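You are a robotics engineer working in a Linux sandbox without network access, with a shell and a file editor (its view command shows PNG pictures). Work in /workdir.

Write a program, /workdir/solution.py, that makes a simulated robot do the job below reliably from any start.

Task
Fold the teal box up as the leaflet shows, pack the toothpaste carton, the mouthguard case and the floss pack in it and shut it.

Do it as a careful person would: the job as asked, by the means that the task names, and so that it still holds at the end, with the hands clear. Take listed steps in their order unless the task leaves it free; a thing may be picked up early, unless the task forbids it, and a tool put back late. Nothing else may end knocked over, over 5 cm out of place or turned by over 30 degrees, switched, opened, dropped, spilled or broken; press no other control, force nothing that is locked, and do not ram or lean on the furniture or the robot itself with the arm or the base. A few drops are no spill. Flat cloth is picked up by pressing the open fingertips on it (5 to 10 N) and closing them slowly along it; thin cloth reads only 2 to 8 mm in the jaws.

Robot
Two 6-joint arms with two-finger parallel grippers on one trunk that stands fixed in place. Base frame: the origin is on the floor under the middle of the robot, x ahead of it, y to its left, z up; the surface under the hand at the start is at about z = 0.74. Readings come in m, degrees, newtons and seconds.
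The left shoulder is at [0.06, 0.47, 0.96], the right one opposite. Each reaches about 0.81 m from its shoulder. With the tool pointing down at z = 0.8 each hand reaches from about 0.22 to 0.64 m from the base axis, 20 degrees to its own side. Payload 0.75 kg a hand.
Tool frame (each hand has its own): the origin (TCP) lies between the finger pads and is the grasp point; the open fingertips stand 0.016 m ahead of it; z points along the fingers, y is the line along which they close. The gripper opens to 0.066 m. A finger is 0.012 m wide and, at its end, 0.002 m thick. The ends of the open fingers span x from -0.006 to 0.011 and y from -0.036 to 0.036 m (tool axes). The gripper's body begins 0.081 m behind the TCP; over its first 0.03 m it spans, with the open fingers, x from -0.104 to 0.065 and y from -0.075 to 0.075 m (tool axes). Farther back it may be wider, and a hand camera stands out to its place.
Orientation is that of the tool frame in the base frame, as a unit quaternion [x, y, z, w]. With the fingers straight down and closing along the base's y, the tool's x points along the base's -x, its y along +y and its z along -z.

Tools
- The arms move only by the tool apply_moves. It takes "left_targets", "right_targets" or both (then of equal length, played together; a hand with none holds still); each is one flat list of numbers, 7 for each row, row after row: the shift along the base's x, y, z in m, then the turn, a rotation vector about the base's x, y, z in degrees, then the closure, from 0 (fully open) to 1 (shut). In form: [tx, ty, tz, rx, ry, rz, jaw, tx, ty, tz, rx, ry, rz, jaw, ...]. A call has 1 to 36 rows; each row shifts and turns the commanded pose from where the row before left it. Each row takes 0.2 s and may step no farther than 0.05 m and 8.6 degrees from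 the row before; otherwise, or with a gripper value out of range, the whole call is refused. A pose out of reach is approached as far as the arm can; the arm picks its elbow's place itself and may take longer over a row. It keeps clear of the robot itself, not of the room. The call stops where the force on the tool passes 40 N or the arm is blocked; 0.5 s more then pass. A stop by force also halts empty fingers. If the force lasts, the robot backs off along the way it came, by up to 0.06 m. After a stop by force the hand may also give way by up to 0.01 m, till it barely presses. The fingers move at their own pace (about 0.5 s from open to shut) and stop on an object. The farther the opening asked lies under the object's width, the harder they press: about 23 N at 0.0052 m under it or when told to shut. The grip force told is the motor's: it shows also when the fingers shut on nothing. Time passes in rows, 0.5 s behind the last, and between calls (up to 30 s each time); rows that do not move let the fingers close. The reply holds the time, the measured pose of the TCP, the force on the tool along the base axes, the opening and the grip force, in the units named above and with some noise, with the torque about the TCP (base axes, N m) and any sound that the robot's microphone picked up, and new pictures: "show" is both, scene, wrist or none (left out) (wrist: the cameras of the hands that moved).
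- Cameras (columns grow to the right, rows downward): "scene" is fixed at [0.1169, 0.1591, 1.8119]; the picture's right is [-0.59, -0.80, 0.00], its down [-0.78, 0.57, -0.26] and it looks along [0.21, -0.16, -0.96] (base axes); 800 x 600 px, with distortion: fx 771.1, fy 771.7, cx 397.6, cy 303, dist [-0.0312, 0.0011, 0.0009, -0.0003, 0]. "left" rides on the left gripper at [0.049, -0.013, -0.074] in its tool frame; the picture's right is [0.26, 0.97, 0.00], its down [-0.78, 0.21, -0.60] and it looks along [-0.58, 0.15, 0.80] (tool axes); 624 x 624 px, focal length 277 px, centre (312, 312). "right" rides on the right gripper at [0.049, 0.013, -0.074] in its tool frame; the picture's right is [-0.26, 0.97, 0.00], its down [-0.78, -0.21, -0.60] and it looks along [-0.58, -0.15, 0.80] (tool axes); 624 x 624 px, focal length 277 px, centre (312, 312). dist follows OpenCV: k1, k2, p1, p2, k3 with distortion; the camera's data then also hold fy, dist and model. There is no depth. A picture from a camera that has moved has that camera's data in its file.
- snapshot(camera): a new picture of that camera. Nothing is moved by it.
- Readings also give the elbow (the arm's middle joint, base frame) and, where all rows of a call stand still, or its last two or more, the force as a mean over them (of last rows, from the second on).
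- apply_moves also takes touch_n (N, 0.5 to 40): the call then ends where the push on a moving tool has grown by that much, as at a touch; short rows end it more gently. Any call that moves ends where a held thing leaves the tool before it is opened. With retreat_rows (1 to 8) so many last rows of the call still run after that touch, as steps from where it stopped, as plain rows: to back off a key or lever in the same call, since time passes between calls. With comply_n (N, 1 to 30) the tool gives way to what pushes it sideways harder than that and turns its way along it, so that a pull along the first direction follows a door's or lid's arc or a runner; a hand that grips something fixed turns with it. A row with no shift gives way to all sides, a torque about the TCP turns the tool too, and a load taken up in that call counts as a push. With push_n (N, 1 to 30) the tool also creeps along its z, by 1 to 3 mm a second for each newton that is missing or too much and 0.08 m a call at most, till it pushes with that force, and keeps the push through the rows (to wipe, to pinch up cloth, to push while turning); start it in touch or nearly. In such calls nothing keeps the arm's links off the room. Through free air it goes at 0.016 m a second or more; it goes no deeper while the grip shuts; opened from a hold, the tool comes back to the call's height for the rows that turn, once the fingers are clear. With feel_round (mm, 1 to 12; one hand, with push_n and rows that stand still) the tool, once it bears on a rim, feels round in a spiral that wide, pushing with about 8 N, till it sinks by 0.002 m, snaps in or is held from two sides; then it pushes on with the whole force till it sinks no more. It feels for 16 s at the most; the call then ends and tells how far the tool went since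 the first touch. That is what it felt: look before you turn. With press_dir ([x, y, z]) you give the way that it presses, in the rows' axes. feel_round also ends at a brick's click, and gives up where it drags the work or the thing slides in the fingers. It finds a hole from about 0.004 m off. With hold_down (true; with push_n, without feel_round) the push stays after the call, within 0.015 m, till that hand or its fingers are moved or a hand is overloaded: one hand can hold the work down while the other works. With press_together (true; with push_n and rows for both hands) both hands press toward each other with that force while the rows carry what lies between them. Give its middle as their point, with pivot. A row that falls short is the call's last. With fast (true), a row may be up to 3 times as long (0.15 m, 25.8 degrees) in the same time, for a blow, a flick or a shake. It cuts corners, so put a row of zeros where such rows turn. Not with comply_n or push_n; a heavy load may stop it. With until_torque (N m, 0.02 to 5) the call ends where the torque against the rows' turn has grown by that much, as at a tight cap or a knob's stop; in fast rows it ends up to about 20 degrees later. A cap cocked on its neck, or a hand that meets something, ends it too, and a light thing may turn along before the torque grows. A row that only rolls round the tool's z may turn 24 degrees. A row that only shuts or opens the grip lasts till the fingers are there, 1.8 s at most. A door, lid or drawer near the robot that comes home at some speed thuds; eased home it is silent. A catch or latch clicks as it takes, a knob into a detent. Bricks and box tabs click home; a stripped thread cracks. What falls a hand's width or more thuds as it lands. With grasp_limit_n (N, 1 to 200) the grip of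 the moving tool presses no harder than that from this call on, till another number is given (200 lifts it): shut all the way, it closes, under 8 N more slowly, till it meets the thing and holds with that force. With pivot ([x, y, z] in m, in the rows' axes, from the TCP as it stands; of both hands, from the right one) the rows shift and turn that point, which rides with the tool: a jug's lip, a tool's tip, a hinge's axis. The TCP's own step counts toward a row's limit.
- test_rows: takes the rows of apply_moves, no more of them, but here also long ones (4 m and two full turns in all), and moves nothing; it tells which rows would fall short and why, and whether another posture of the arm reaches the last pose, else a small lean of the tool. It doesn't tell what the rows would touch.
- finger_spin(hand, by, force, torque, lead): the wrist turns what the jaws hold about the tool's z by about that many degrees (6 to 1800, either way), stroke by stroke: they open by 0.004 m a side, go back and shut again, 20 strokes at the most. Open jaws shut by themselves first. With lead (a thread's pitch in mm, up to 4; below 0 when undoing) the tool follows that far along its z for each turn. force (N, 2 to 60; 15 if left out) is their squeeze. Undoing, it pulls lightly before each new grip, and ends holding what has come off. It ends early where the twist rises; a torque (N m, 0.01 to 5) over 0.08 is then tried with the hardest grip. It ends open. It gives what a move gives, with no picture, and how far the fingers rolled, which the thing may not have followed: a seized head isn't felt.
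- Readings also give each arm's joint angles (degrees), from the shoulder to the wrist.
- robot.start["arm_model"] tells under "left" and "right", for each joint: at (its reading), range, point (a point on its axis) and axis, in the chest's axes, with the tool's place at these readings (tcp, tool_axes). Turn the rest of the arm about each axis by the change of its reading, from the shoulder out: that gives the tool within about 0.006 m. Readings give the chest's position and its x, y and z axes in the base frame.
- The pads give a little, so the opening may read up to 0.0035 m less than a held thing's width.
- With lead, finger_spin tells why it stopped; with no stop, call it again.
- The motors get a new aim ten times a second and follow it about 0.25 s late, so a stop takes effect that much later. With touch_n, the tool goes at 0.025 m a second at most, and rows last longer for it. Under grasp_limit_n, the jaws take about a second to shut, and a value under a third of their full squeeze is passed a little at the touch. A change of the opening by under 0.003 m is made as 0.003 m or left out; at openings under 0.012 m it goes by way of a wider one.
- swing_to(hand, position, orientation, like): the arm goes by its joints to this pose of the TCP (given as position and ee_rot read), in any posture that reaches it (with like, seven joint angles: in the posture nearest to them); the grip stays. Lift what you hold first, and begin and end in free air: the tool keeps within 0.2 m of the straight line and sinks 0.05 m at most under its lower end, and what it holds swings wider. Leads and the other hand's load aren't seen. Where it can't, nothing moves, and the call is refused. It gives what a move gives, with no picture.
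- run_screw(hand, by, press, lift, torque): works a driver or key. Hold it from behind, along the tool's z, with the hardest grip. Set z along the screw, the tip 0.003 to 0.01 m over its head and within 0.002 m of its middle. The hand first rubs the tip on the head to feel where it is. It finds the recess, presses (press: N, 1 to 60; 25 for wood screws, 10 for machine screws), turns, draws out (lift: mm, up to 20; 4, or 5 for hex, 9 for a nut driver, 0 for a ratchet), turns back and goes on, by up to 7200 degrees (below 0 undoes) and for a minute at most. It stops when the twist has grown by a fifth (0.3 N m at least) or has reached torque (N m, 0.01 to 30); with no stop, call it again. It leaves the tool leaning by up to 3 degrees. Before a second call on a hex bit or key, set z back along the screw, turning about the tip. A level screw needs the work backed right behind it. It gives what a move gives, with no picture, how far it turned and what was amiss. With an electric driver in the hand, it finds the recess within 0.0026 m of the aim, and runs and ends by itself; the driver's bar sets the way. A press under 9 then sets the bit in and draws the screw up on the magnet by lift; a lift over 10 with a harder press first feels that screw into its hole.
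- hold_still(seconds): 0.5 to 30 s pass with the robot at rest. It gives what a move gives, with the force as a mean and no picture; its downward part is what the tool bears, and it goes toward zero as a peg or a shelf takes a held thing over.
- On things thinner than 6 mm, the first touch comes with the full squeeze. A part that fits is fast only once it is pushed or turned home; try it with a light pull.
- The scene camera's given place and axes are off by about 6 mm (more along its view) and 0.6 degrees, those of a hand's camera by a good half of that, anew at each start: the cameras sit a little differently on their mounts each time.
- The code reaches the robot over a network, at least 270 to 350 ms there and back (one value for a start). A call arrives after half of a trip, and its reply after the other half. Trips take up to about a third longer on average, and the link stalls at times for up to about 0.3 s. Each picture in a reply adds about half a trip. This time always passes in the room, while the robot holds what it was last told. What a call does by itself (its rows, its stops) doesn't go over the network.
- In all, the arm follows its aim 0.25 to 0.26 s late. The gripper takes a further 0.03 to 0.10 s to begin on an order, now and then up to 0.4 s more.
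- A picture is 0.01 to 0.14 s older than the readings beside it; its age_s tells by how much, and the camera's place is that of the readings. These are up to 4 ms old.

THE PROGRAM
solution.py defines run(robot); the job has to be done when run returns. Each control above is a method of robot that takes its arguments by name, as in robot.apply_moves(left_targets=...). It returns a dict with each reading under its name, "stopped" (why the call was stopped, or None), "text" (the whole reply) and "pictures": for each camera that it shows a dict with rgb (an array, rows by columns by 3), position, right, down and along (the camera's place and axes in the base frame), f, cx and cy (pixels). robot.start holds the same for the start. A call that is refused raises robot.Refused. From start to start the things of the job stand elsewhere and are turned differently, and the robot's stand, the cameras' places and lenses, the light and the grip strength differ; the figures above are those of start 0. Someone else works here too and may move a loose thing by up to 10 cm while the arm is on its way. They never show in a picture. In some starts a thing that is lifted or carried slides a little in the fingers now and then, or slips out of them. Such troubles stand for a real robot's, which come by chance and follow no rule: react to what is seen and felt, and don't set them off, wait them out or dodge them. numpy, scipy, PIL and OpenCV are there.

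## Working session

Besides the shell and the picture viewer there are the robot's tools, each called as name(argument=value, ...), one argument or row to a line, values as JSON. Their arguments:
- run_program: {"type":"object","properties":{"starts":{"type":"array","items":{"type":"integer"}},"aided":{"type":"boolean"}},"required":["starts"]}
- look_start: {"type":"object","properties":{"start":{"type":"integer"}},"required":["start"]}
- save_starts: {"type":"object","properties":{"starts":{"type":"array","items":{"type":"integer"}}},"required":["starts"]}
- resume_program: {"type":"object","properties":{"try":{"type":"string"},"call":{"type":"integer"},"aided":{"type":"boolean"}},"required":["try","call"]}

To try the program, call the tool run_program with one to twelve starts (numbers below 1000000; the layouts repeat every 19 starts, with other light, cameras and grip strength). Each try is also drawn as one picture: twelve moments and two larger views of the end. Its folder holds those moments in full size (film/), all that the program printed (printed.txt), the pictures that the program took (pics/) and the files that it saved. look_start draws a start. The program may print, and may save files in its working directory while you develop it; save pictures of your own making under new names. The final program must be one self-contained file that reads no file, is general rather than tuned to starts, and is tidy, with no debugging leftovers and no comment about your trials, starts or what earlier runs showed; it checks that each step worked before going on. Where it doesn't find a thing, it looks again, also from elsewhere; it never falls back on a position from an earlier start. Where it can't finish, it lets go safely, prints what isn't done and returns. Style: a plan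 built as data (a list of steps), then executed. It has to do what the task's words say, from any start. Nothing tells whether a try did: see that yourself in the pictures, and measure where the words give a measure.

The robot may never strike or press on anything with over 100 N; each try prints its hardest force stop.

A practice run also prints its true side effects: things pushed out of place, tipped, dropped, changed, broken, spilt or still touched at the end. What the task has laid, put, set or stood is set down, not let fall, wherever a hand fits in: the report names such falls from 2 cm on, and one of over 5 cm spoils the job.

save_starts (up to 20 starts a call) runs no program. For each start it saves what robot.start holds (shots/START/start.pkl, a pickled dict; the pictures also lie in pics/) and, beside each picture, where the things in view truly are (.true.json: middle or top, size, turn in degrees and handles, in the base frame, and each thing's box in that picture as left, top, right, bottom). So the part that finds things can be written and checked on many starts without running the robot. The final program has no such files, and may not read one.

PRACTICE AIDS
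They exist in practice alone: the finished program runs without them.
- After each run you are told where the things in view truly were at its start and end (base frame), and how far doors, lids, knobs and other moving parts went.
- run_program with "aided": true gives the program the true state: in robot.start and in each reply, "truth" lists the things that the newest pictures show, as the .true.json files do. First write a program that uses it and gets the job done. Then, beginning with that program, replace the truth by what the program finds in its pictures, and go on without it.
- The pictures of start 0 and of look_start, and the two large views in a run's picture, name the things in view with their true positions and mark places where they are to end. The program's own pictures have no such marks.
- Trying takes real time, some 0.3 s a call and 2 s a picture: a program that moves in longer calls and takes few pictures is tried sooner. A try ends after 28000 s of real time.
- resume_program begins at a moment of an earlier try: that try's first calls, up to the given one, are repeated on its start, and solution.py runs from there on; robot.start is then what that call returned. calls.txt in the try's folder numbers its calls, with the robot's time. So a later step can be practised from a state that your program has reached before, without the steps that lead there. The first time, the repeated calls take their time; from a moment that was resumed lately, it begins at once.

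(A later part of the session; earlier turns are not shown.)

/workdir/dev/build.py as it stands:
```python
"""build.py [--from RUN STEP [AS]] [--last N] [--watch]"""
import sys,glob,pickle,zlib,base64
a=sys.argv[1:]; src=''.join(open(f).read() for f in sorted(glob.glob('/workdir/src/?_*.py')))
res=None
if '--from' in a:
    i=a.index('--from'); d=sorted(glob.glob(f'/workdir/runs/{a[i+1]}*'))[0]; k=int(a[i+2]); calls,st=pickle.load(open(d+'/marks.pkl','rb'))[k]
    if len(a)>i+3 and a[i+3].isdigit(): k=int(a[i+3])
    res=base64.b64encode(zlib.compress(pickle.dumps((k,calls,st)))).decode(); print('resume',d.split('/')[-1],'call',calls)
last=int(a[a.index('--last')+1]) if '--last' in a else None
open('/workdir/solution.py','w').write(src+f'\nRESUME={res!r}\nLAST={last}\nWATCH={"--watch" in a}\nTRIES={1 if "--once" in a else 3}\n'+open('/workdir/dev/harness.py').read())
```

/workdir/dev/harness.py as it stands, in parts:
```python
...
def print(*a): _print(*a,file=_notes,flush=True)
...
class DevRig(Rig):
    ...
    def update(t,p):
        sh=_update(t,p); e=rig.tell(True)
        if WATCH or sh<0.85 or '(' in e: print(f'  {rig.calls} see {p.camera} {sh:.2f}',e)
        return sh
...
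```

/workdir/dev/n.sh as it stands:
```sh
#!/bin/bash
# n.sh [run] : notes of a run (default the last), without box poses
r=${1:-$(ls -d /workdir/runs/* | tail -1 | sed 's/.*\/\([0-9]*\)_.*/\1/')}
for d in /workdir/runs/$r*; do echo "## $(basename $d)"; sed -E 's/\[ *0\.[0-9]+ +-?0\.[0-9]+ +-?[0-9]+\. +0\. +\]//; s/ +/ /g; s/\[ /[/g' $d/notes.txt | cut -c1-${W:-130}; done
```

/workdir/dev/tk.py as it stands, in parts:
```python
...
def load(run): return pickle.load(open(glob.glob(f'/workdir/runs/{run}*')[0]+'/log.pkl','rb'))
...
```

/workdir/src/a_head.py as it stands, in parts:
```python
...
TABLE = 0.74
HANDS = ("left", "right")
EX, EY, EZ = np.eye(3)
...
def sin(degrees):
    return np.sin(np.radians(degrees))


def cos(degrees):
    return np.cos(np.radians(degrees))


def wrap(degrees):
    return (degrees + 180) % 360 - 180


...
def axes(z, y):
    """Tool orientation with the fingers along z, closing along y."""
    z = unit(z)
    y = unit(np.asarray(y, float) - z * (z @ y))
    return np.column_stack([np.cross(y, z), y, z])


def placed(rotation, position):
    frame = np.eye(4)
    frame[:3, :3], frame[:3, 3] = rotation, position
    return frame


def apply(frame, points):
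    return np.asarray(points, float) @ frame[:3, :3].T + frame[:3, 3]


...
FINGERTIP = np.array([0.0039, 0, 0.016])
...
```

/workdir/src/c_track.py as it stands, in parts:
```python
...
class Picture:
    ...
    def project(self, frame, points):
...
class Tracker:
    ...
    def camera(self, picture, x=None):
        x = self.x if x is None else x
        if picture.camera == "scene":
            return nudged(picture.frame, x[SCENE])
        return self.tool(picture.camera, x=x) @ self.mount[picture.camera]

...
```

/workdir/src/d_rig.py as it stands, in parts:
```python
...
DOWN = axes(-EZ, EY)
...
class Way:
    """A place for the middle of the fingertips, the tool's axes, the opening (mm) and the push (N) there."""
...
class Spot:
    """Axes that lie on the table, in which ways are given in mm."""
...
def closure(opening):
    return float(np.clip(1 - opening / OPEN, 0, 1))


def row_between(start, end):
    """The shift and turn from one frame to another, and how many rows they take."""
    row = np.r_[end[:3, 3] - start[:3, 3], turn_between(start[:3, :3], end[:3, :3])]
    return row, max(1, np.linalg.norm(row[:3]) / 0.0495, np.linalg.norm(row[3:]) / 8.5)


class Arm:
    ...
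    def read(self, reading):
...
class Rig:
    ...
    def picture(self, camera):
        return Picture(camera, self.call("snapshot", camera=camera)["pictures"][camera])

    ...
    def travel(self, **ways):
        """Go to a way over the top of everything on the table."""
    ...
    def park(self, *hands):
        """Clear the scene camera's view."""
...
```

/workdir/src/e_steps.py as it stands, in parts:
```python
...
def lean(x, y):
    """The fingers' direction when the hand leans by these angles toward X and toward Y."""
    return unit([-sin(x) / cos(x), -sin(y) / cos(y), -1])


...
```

View /workdir/v/a.png

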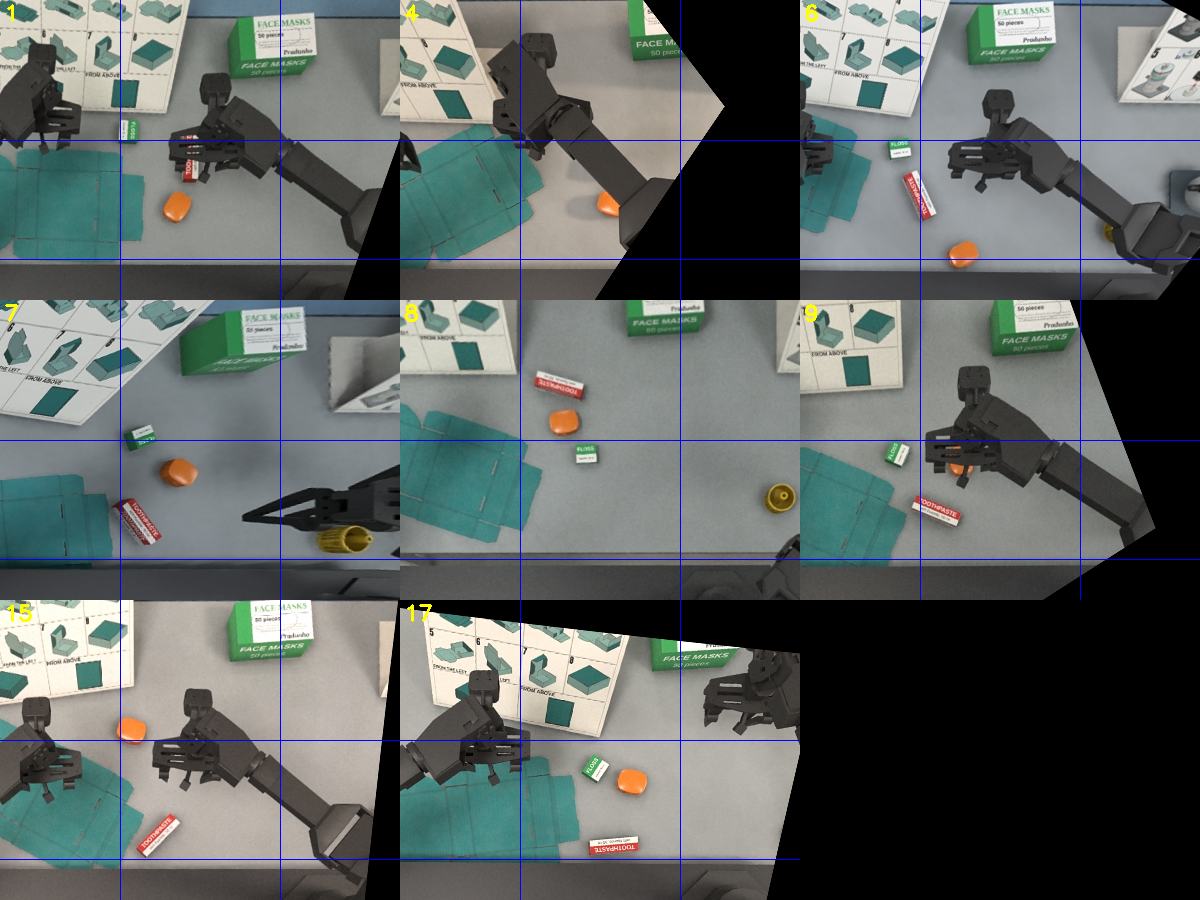

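```bash
cd /workdir && cat > src/c_work.py <<'E'


def cuboid(xs, ys, zs):
    return np.array([(x, y, z) for x in xs for y in ys for z in zs]) / 1000


@dataclass
class Thing:
    """Something to pack: its size (mm), its hue, and its place in the box (X, Y and turn)."""
    name: str
    size: tuple
    hue: float
    place: tuple
    labelled: bool = True

    def outlines(self):
        """Points in its own axes whose hulls are its surroundings, its body, its colour and its white label."""
        x, y, z = np.multiply(self.size, (0.5, 0.5, 1))
        around = cuboid((-x - 6, x + 6), (-y - 6, y + 6), (0, z))
        if self.labelled:
            return [around, cuboid((-x, x), (-y, y), (0, z)), cuboid((-x, x), (-y, y), (0.45 * z, z)),
                    cuboid((-x, x), (-y, -0.08 * y), (z,))]
        circle = np.column_stack([cos(np.arange(0, 360, 15)), sin(np.arange(0, 360, 15))])
        ring = np.sign(circle) * np.abs(circle) ** 0.6 * (x, y)
        body = np.array([(*(scale * point), level * z) for point in ring
                         for scale, level in ((0.9, 0.1), (1, 0.35), (1, 0.65), (0.85, 0.95))]) / 1000
        return [around, body, body]

    def footprint(self, pose):
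        return apply(Spot(*pose).frame, self.outlines()[1])


TOOTHPASTE = Thing("toothpaste carton", (118, 34, 27), 358, (0, 42, 0))
MOUTHGUARD = Thing("mouthguard case", (70, 56, 25), 26, (24, -16, 90), labelled=False)
FLOSS = Thing("floss pack", (50, 46, 20), 132, (-42, -13, 0))


class Finder:
    """Fits a thing's outline and colours to a picture."""

    def __init__(self, picture, camera, thing):
        self.picture, self.camera, self.thing, self.outlines = picture, camera, thing, thing.outlines()
        hue, self.saturation, self.value = cv2.split(cv2.cvtColor(picture.rgb.astype(np.float32), cv2.COLOR_RGB2HSV))
        near = np.abs(wrap(hue - thing.hue)) < (24 if thing is FLOSS else 13)
        self.colour = (near & (self.saturation > 0.36) & (self.value > 35)).astype(np.uint8)

    def blobs(self):
        """The middles of the coloured patches of a fitting size, as points over the table."""
        patches = cv2.morphologyEx(self.colour, cv2.MORPH_CLOSE, np.ones((5, 5)))
        _, _, stats, middles = cv2.connectedComponentsWithStats(patches)
        for area, middle in zip(stats[1:, 4], middles[1:]):
            ray = self.camera[:3, :3] @ [*(middle - self.picture.centre) / self.picture.focal, 1]
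            depth = (TABLE + self.thing.size[2] / 1000 - self.camera[2, 3]) / min(ray[2], -1e-3)
            x, y, _ = self.camera[:3, 3] + depth * ray
            share = area * (1000 * depth / self.picture.focal[0]) ** 2 / np.prod(self.thing.size[:2])
            if 0.12 < share < 3 and 0.12 < x < 0.76 and -0.65 < y < 0.3:
                yield x, y

    def fit(self, seeds):
        """The best pose near the seeds, and the share of the thing's colour that shows there."""
        nearby = cuboid(*[np.array([-1, 1]) * (self.thing.size[0] / 2 + 30)] * 2, (0, 30))
        corners = self.picture.project(self.camera, apply(Spot(*seeds[0]).frame, nearby))
        low, high = np.clip([corners.min(0), corners.max(0)], 0, self.colour.shape[::-1]).astype(int)
        if min(high - low) < 12:
            return np.array(seeds[0]), 0
        zoom = 200 / max(high - low)
        colour, saturation, value, clear = (
            cv2.resize(image[low[1]:high[1], low[0]:high[0]].astype(np.float32), None, fx=zoom, fy=zoom)
            for image in (self.colour, self.saturation, self.value, np.maximum(self.picture.clear, self.colour)))
        ground = np.median(value[clear >= np.median(clear)])
        white = np.clip((value / ground - 1.05) / 0.25, -0.3, 0.7) * (saturation < 0.3)
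        gains = np.array([0 * colour, -0.5 * colour, 0.7 * colour, colour - 0.3, white - colour]) * clear

        def drawn(pose):
            canvas = np.zeros(colour.shape, np.uint8)
            for label, points in enumerate(self.outlines, 1):
                pixels = (self.picture.project(self.camera, apply(Spot(*pose).frame, points)) - low + 0.5) * zoom - 0.5
                cv2.fillConvexPoly(canvas, cv2.convexHull(np.int32(16 * pixels)), label, shift=4)
            return canvas

        def score(pose):
            return np.take_along_axis(gains, drawn(pose)[None], 0).sum()

        def climb(pose, sizes):
            best = score(pose), tuple(pose)
            for size in sizes:
                last = None
                while best != last:
                    last = best
                    for step in size * np.vstack([np.diag([0.001, 0.001, 2]), -np.diag([0.001, 0.001, 2])]):
                        if (gain := score(best[1] + step)) > best[0]:
                            best = gain, tuple(best[1] + step)
            return best

        rough = sorted(climb(seed, (6,)) for seed in seeds)[-3:]
        pose = np.array(max(climb(pose, (3, 1.5, 0.7, 0.35)) for _, pose in rough)[1])
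        canvas = drawn(pose)
        painted, hidden = colour[canvas == 3], 1 - clear[canvas == 3]
        stray = colour[canvas == 1].sum()
        return pose, (painted.sum() - stray) / max(1, len(painted) - 0.5 * hidden.sum())

    def find(self, known=None):
        """The thing's pose (x, y, yaw), or None if it doesn't show."""
        if known is not None:
            pose, share = self.fit([known])
            if share > 0.55:
                return pose
        turns = range(0, 360 if self.thing.labelled else 180, 20)
        fits = [self.fit([(x, y, yaw) for yaw in turns]) for x, y in self.blobs()]
        pose, share = max(fits, key=lambda fit: fit[1], default=(None, 0))
        return pose if share > 0.5 else None
E
cat > dev/it2.py <<'E'
import sys,glob,pickle,json,time
for f in sorted(glob.glob('/workdir/src/?_*.py')): exec(open(f).read())
for s in range(19):
    S=pickle.load(open(f'/workdir/shots/{s}/start.pkl','rb')); T={}
    for cam in ('scene','right','left'): T.update({t['name']:t for t in json.load(open(glob.glob(f'/workdir/shots/{s}/pics/*_{cam}.true.json')[0]))['things']})
    line=f'{s:2}'; t0=time.time()
    for cam in ('scene','right'):
        p=Picture(cam,S['pictures'][cam])
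        for th in (TOOTHPASTE,MOUTHGUARD,FLOSS):
            F=Finder(p,p.frame,th); fits=[F.fit([(x,y,a) for a in range(0,360 if th.labelled else 180,20)]) for x,y in F.blobs()]
            fits.sort(key=lambda f:-f[1]); t=T[th.name]
            if not fits: line+=' |'+' '*20; continue
            pose,sh=fits[0]; d=(pose[:2]-t['centre'][:2])*1000; dy=wrap(pose[2]-t['yaw']) if th.labelled else wrap(2*(pose[2]-t['yaw']))/2
            line+=f' |{d[0]:4.0f}{d[1]:4.0f}{dy:5.0f} {sh:4.2f}'+(f'/{fits[1][1]:.1f}' if len(fits)>1 and fits[1][1]>0.25 else '  ')
    print(line,f'{time.time()-t0:.0f}s')
E
python3 dev/it2.py
```

```text
 0 |   2  11   -0 0.80   |   1  12    0 0.91   | 305-177 -150 0.93/0.6 |                     |   6  -2   -3 0.93   |  10  -1   -3 0.68   1s
 1 |  -9  -4   -3 0.48   |  -9  -0   -1 0.92   |  -8  -0   -0 0.68   | -15   0   -1 0.70   | -12   4   -3 0.93   | -16  -0   -3 0.53   1s
 2 | -72   2   -2 0.26   |  -3  -9    8 0.34   |  33 -14  158 0.34   |  -9  -0   -2 0.60   | -14   2   -1 0.95   | -18  -1   -3 0.33   1s
 3 |  -9  12    0 0.55   |   4   9   -4 0.90   |   2  10    0 0.51   | -13 -18   -1 0.58   | -14 -16    0 0.93   | -19 -18   -0 0.66   1s
 4 |                     | -10  -3   -7 0.68   |                     |                     |   2 -11   -1 0.90   |   5 -10    1 0.51   1s
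 5 |   2  -1    1 0.63   |  -1  -1   -4 0.93   |  -3  -0    1 0.55   |   9 -12    1 0.65   |   8 -14   -0 0.93   |   3 -18   -1 0.75   1s
 6 | -15   5   -1 0.63   | -21   5    1 0.92   | -21   3    1 0.59   | -20  -4    1 0.65   | -19 -10   -5 0.96   | -23  -3    2 0.31   1s
 7 |   2  13   -1 0.62   |   2  16   -2 0.92   |   1  14   -0 0.79   |   6  -7    2 0.53   |  12  -4    1 0.89   |  11   1    3 0.58   1s
 8 |  -0   6    0 0.80   |  -0   5   -2 0.92   |  -1   5   -0 0.52   |                     |                     |                     1s
 9 |  -2 -10    0 0.62   |  -2  -8   -2 0.54/0.5 |  -3  -9    0 0.59   | -13  -3   -0 0.66   | -16  -4   -3 0.97   | -14  -7    0 0.41   1s
10 |  -1  -5    2 0.68   |   2   6  -69 0.80   |   1  -1    1 0.71   |  -6  -7   -1 0.46   | -15  -1    2 0.91   | -13  -1   -4 0.31   2s
11 |  -1  -9    0 0.68   |  -1  -7    0 0.73   |  -1  -8    0 0.65   |   4  -9   -2 0.59   |  -1  -8   -3 0.92   |  11  38  -99 -0.00   1s
12 |   1   6    0 0.74   |   1   6   -2 0.92   |   3   6   -1 0.71/0.5 |  -4  21   -2 0.53   |  -8  23   -1 0.91   |  -3  19   -2 0.63   1s
13 |   8 -11    0 0.68   | -83-347  -66 0.10   |                     |   8   7    0 0.65   |   8   6   -3 0.93   |  10   6    0 0.58   1s
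14 |  -2  -4    0 0.65   |  -2  -5   -2 0.92   |  21  14    1 0.24   | -14   9   -5 0.41   | -31   1   -1 0.95   | -16  -3   -3 0.69   1s
15 | -13  -3    0 0.73   | -14  -2    1 0.88   |                     |  24  -9    2 0.41   |  30  -2  -54 0.83   |  34  -1    3 0.56   1s
16 |  17 -32   -2 0.36   |   1 -11   66 0.58   |   2 -14   -1 0.73   |  14  -2    2 0.58   |  13  -6    2 0.89   |   8  -3    2 0.71   1s
17 |   9  -2    0 0.79   |   8  -2   -1 0.92   |   9  -3   -0 0.70   |                     |  -2  -5    3 0.93   |  -4  -6    1 0.64   1s
18 |   2   3   -0 0.60/0.3 |  -4   8  -76 0.30   |   1   4    0 0.73   |   7  -0   -2 0.74   |   6  -4   -2 0.84   |  15  -4   -3 0.74   2s
```

```bash
cd /workdir && grep -h REACH runs/*/notes.txt | cut -c1-260 | sort -u -k3 | head -8; grep -l test_rows runs/*/calls.txt dev/*.py; grep -h -i -E "itself|own " runs/*/printed.txt runs/*/notes.txt 2>/dev/null | cut -c1-330 | head -6
```

```text
74 REACH  row 1 (row 1: the arm can't take that pose from this posture; short by 0.0 m and 3.0 degrees)
53 REACH  row 1 (row 1: the arm can't take that pose from this posture; short by 0.0 m and 4.0 degrees)
66 REACH  row 1 (row 1: the arm can't take that pose from this posture; short by 0.0 m and 6.0 degrees)
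67 REACH  row 1 (row 1: the arm can't take that pose from this posture; short by 0.004 m and 6.0 degrees)
38 REACH  row 1 (row 1: the arm can't take that pose from this posture; short by 0.005 m and 2.0 degrees)
54 REACH  row 1 (row 1: the arm can't take that pose from this posture; short by 0.007 m and 4.0 degrees)
53 REACH  row 1 (row 1: the arm can't take that pose from this posture; short by 0.008 m and 4.0 degrees)
52 REACH  row 1 (row 1: the arm can't take that pose from this posture; short by 0.008 m and 5.0 degrees)
down           left  t=64.9 p=[0.3604 0.1405 0.7881] err=[0.4 0.5 8.1] rot=[-0.3 -0.6  0. ] F=[3.7, -2.2, 4.6] w=0.066 q=[47.7, 32.9, 0.0, 96.9, -0.1, 49.6, 47.7]
down    l err=[ 1.1 -0.8 -0.1] F=[-14  11   4] w=66.0
```

```bash
cd /workdir && cat > src/g_probe.py <<'E'
def probe(rig):
    rig.park(*HANDS)
    arm = rig.arms["right"]
    rig.travel(right=Way(np.array([0.33, -0.2, 0.88]), DOWN, 50))
    first = True
    for y in (-0.1, -0.23, -0.33):
        for name, tool in (("jaws x", axes(-EZ, EX)), ("jaws x roll20", axes(lean(20, 0), EX)), ("jaws y", DOWN)):
            line = ""
            for x in (0.27, 0.255, 0.24, 0.23, 0.22, 0.21, 0.2):
                goal = placed(tool, np.array([x, y, 0.747]) - tool @ FINGERTIP)
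                over = placed(tool, goal[:3, 3] + [0.03, 0, 0.1])
                rows = [*row_between(arm.command, over)[0], closure(50), *row_between(over, goal)[0], closure(50)]
                text = rig.robot.test_rows(right_targets=list(map(float, rows)))["text"]
                if first: print(text[:400]); first = False
                m = re.findall(r"short by ([\d.]+) m", text)
                line += f" {x}:{m}"
                if m and y == -0.23 and name == "jaws x" and x == 0.21: print(text[:600])
            print(y, name, line)
PLAN = [(probe,)]
E
python3 dev/build.py --once
```

```text
(no output)
```

run_program(
  starts=[17],
  aided=true,
)

```text
start 17: the program ran to its end; ended at 29 s after 65 calls; force stops 0; side effects: none; picture: runs/050_start17/film.png
truly, at the start (base frame, m): teal box middle [0.3, 0.05, 0.741], turned 7.0 degrees; toothpaste carton middle [0.227, -0.228, 0.753], turned 95.0 degrees; teal box inside top [0.3, 0.051, 0.743], turned 7.0 degrees; mouthguard case middle [0.385, -0.273, 0.752], turned -102.0 degrees; floss pack middle [0.417, -0.183, 0.75], turned -33.0 degrees; teal box right side middle [0.412, 0.064, 0.741], turned to -0.0 degrees (shut 90.0, open 0.0); teal box front wall middle [0.313, -0.053, 0.741], turned to -0.0 degrees (shut 90.0, open 0.0); teal box right front ear middle [0.425, -0.038, 0.741], turned to -0.0 degrees (shut 90.0, open 0.0); teal box back wall middle [0.287, 0.152, 0.741], turned to -0.0 degrees (shut 90.0, open 0.0); teal box right back ear middle [0.399, 0.166, 0.741], turned to 0.0 degrees (shut 90.0, open 0.0); teal box wall top middle [0.317, -0.082, 0.741], turned to -0.0 degrees (shut 90.0, open 0.0); teal box left side middle [0.188, 0.035, 0.741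], turned to -0.0 degrees (shut 90.0, open 0.0); teal box inner wall middle [0.321, -0.112, 0.741], turned to -0.0 degrees (shut 90.0, open 0.0); teal box left front ear middle [0.201, -0.066, 0.741], turned to -0.0 degrees (shut 90.0, open 0.0); teal box left back ear middle [0.175, 0.137, 0.741], turned to 0.0 degrees (shut 90.0, open 0.0); teal box lid middle [0.275, 0.249, 0.741], turned to 0.0 degrees (shut 90.0, open 0.0)
truly, at the end (base frame, m): teal box middle [0.3, 0.05, 0.741], turned 7.0 degrees; toothpaste carton middle [0.227, -0.228, 0.753], turned 95.0 degrees; teal box inside top [0.3, 0.051, 0.743], turned 7.0 degrees; mouthguard case middle [0.385, -0.273, 0.752], turned -102.0 degrees; floss pack middle [0.417, -0.183, 0.75], turned -33.0 degrees; teal box inner wall middle [0.321, -0.112, 0.741], turned to -0.0 degrees (shut 90.0, open 0.0); teal box wall top middle [0.317, -0.082, 0.741], turned to -0.0 degrees (shut 90.0, open 0.0); teal box front wall middle [0.313, -0.053, 0.741], turned to -0.0 degrees (shut 90.0, open 0.0); teal box right front ear middle [0.425, -0.038, 0.741], turned to -0.0 degrees (shut 90.0, open 0.0); teal box left front ear middle [0.201, -0.066, 0.741], turned to -0.0 degrees (shut 90.0, open 0.0); teal box right side middle [0.412, 0.064, 0.741], turned to -0.0 degrees (shut 90.0, open 0.0); teal box left side middle [0.188, 0.035, 0.741], turned to -0.0 degrees (shut 90.0, open 0.0); leaflet middle [0.631, -0.005, 0.873], turned -101.0 degrees; teal box lid flap middle [0.263, 0.342, 0.741], turned to 0.0 degrees (shut 90.0, open 0.0); teal box back wall middle [0.287, 0.152, 0.741], turned to -0.0 degrees (shut 90.0, open 0.0); teal box right back ear middle [0.399, 0.166, 0.741], turned to 0.0 degrees (shut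 90.0, open 0.0)
truly, parts that move: teal box right side turns from 90 (shut) to 0 (open) degrees: -0 at the start, -0 to -0 on the way, -0 at the end; teal box front wall turns from 90 (shut) to 0 (open) degrees: -0 at the start, -0 to -0 on the way, -0 at the end; teal box right front ear turns from 90 (shut) to 0 (open) degrees: -0 at the start, -0 to -0 on the way, -0 at the end; teal box back wall turns from 90 (shut) to 0 (open) degrees: -0 at the start, -0 to -0 on the way, -0 at the end; teal box right back ear turns from 90 (shut) to 0 (open) degrees: 0 at the start, 0 to 0 on the way, 0 at the end; teal box wall top turns from 90 (shut) to 0 (open) degrees: -0 at the start, -0 to -0 on the way, -0 at the end; teal box left side turns from 90 (shut) to 0 (open) degrees: -0 at the start, -0 to -0 on the way, -0 at the end; teal box inner wall turns from 90 (shut) to 0 (open) degrees: -0 at the start, -0 to -0 on the way, -0 at the end
```

```bash
cd /workdir && W=700 dev/n.sh; rm src/g_probe.py
```

```text
## 050_start17
== 0 probe call 0 t=0.0
every row is in reach
-0.1 jaws x 0.27:[] 0.255:[] 0.24:[] 0.23:[] 0.22:['0.029'] 0.21:['0.045'] 0.2:['0.059']
-0.1 jaws x roll20 0.27:[] 0.255:[] 0.24:[] 0.23:[] 0.22:[] 0.21:[] 0.2:['0.023']
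-0.1 jaws y 0.27:[] 0.255:[] 0.24:[] 0.23:[] 0.22:[] 0.21:[] 0.2:['0.009']
right hand would fall short: row 2 (row 2: the arm would meet the robot's body; short by 0.045 m and 0.0 degrees; no clear posture reaches the last pose from here; it does with the tool turned by [0.0, 30.0, 0.0] degrees about the base axes)
-0.23 jaws x 0.27:[] 0.255:[] 0.24:[] 0.23:[] 0.22:['0.029'] 0.21:['0.045'] 0.2:['0.059']
-0.23 jaws x roll20 0.27:[] 0.255:[] 0.24:[] 0.23:[] 0.22:[] 0.21:[] 0.2:['0.023']
-0.23 jaws y 0.27:[] 0.255:[] 0.24:[] 0.23:[] 0.22:[] 0.21:[] 0.2:['0.01']
-0.33 jaws x 0.27:[] 0.255:[] 0.24:[] 0.23:[] 0.22:['0.029'] 0.21:['0.045'] 0.2:['0.059']
-0.33 jaws x roll20 0.27:[] 0.255:[] 0.24:[] 0.23:[] 0.22:[] 0.21:[] 0.2:['0.024']
-0.33 jaws y 0.27:[] 0.255:[] 0.24:[] 0.23:[] 0.22:[] 0.21:[] 0.2:['0.007']
== 1 END call 2 [0. 0. 0.]
```

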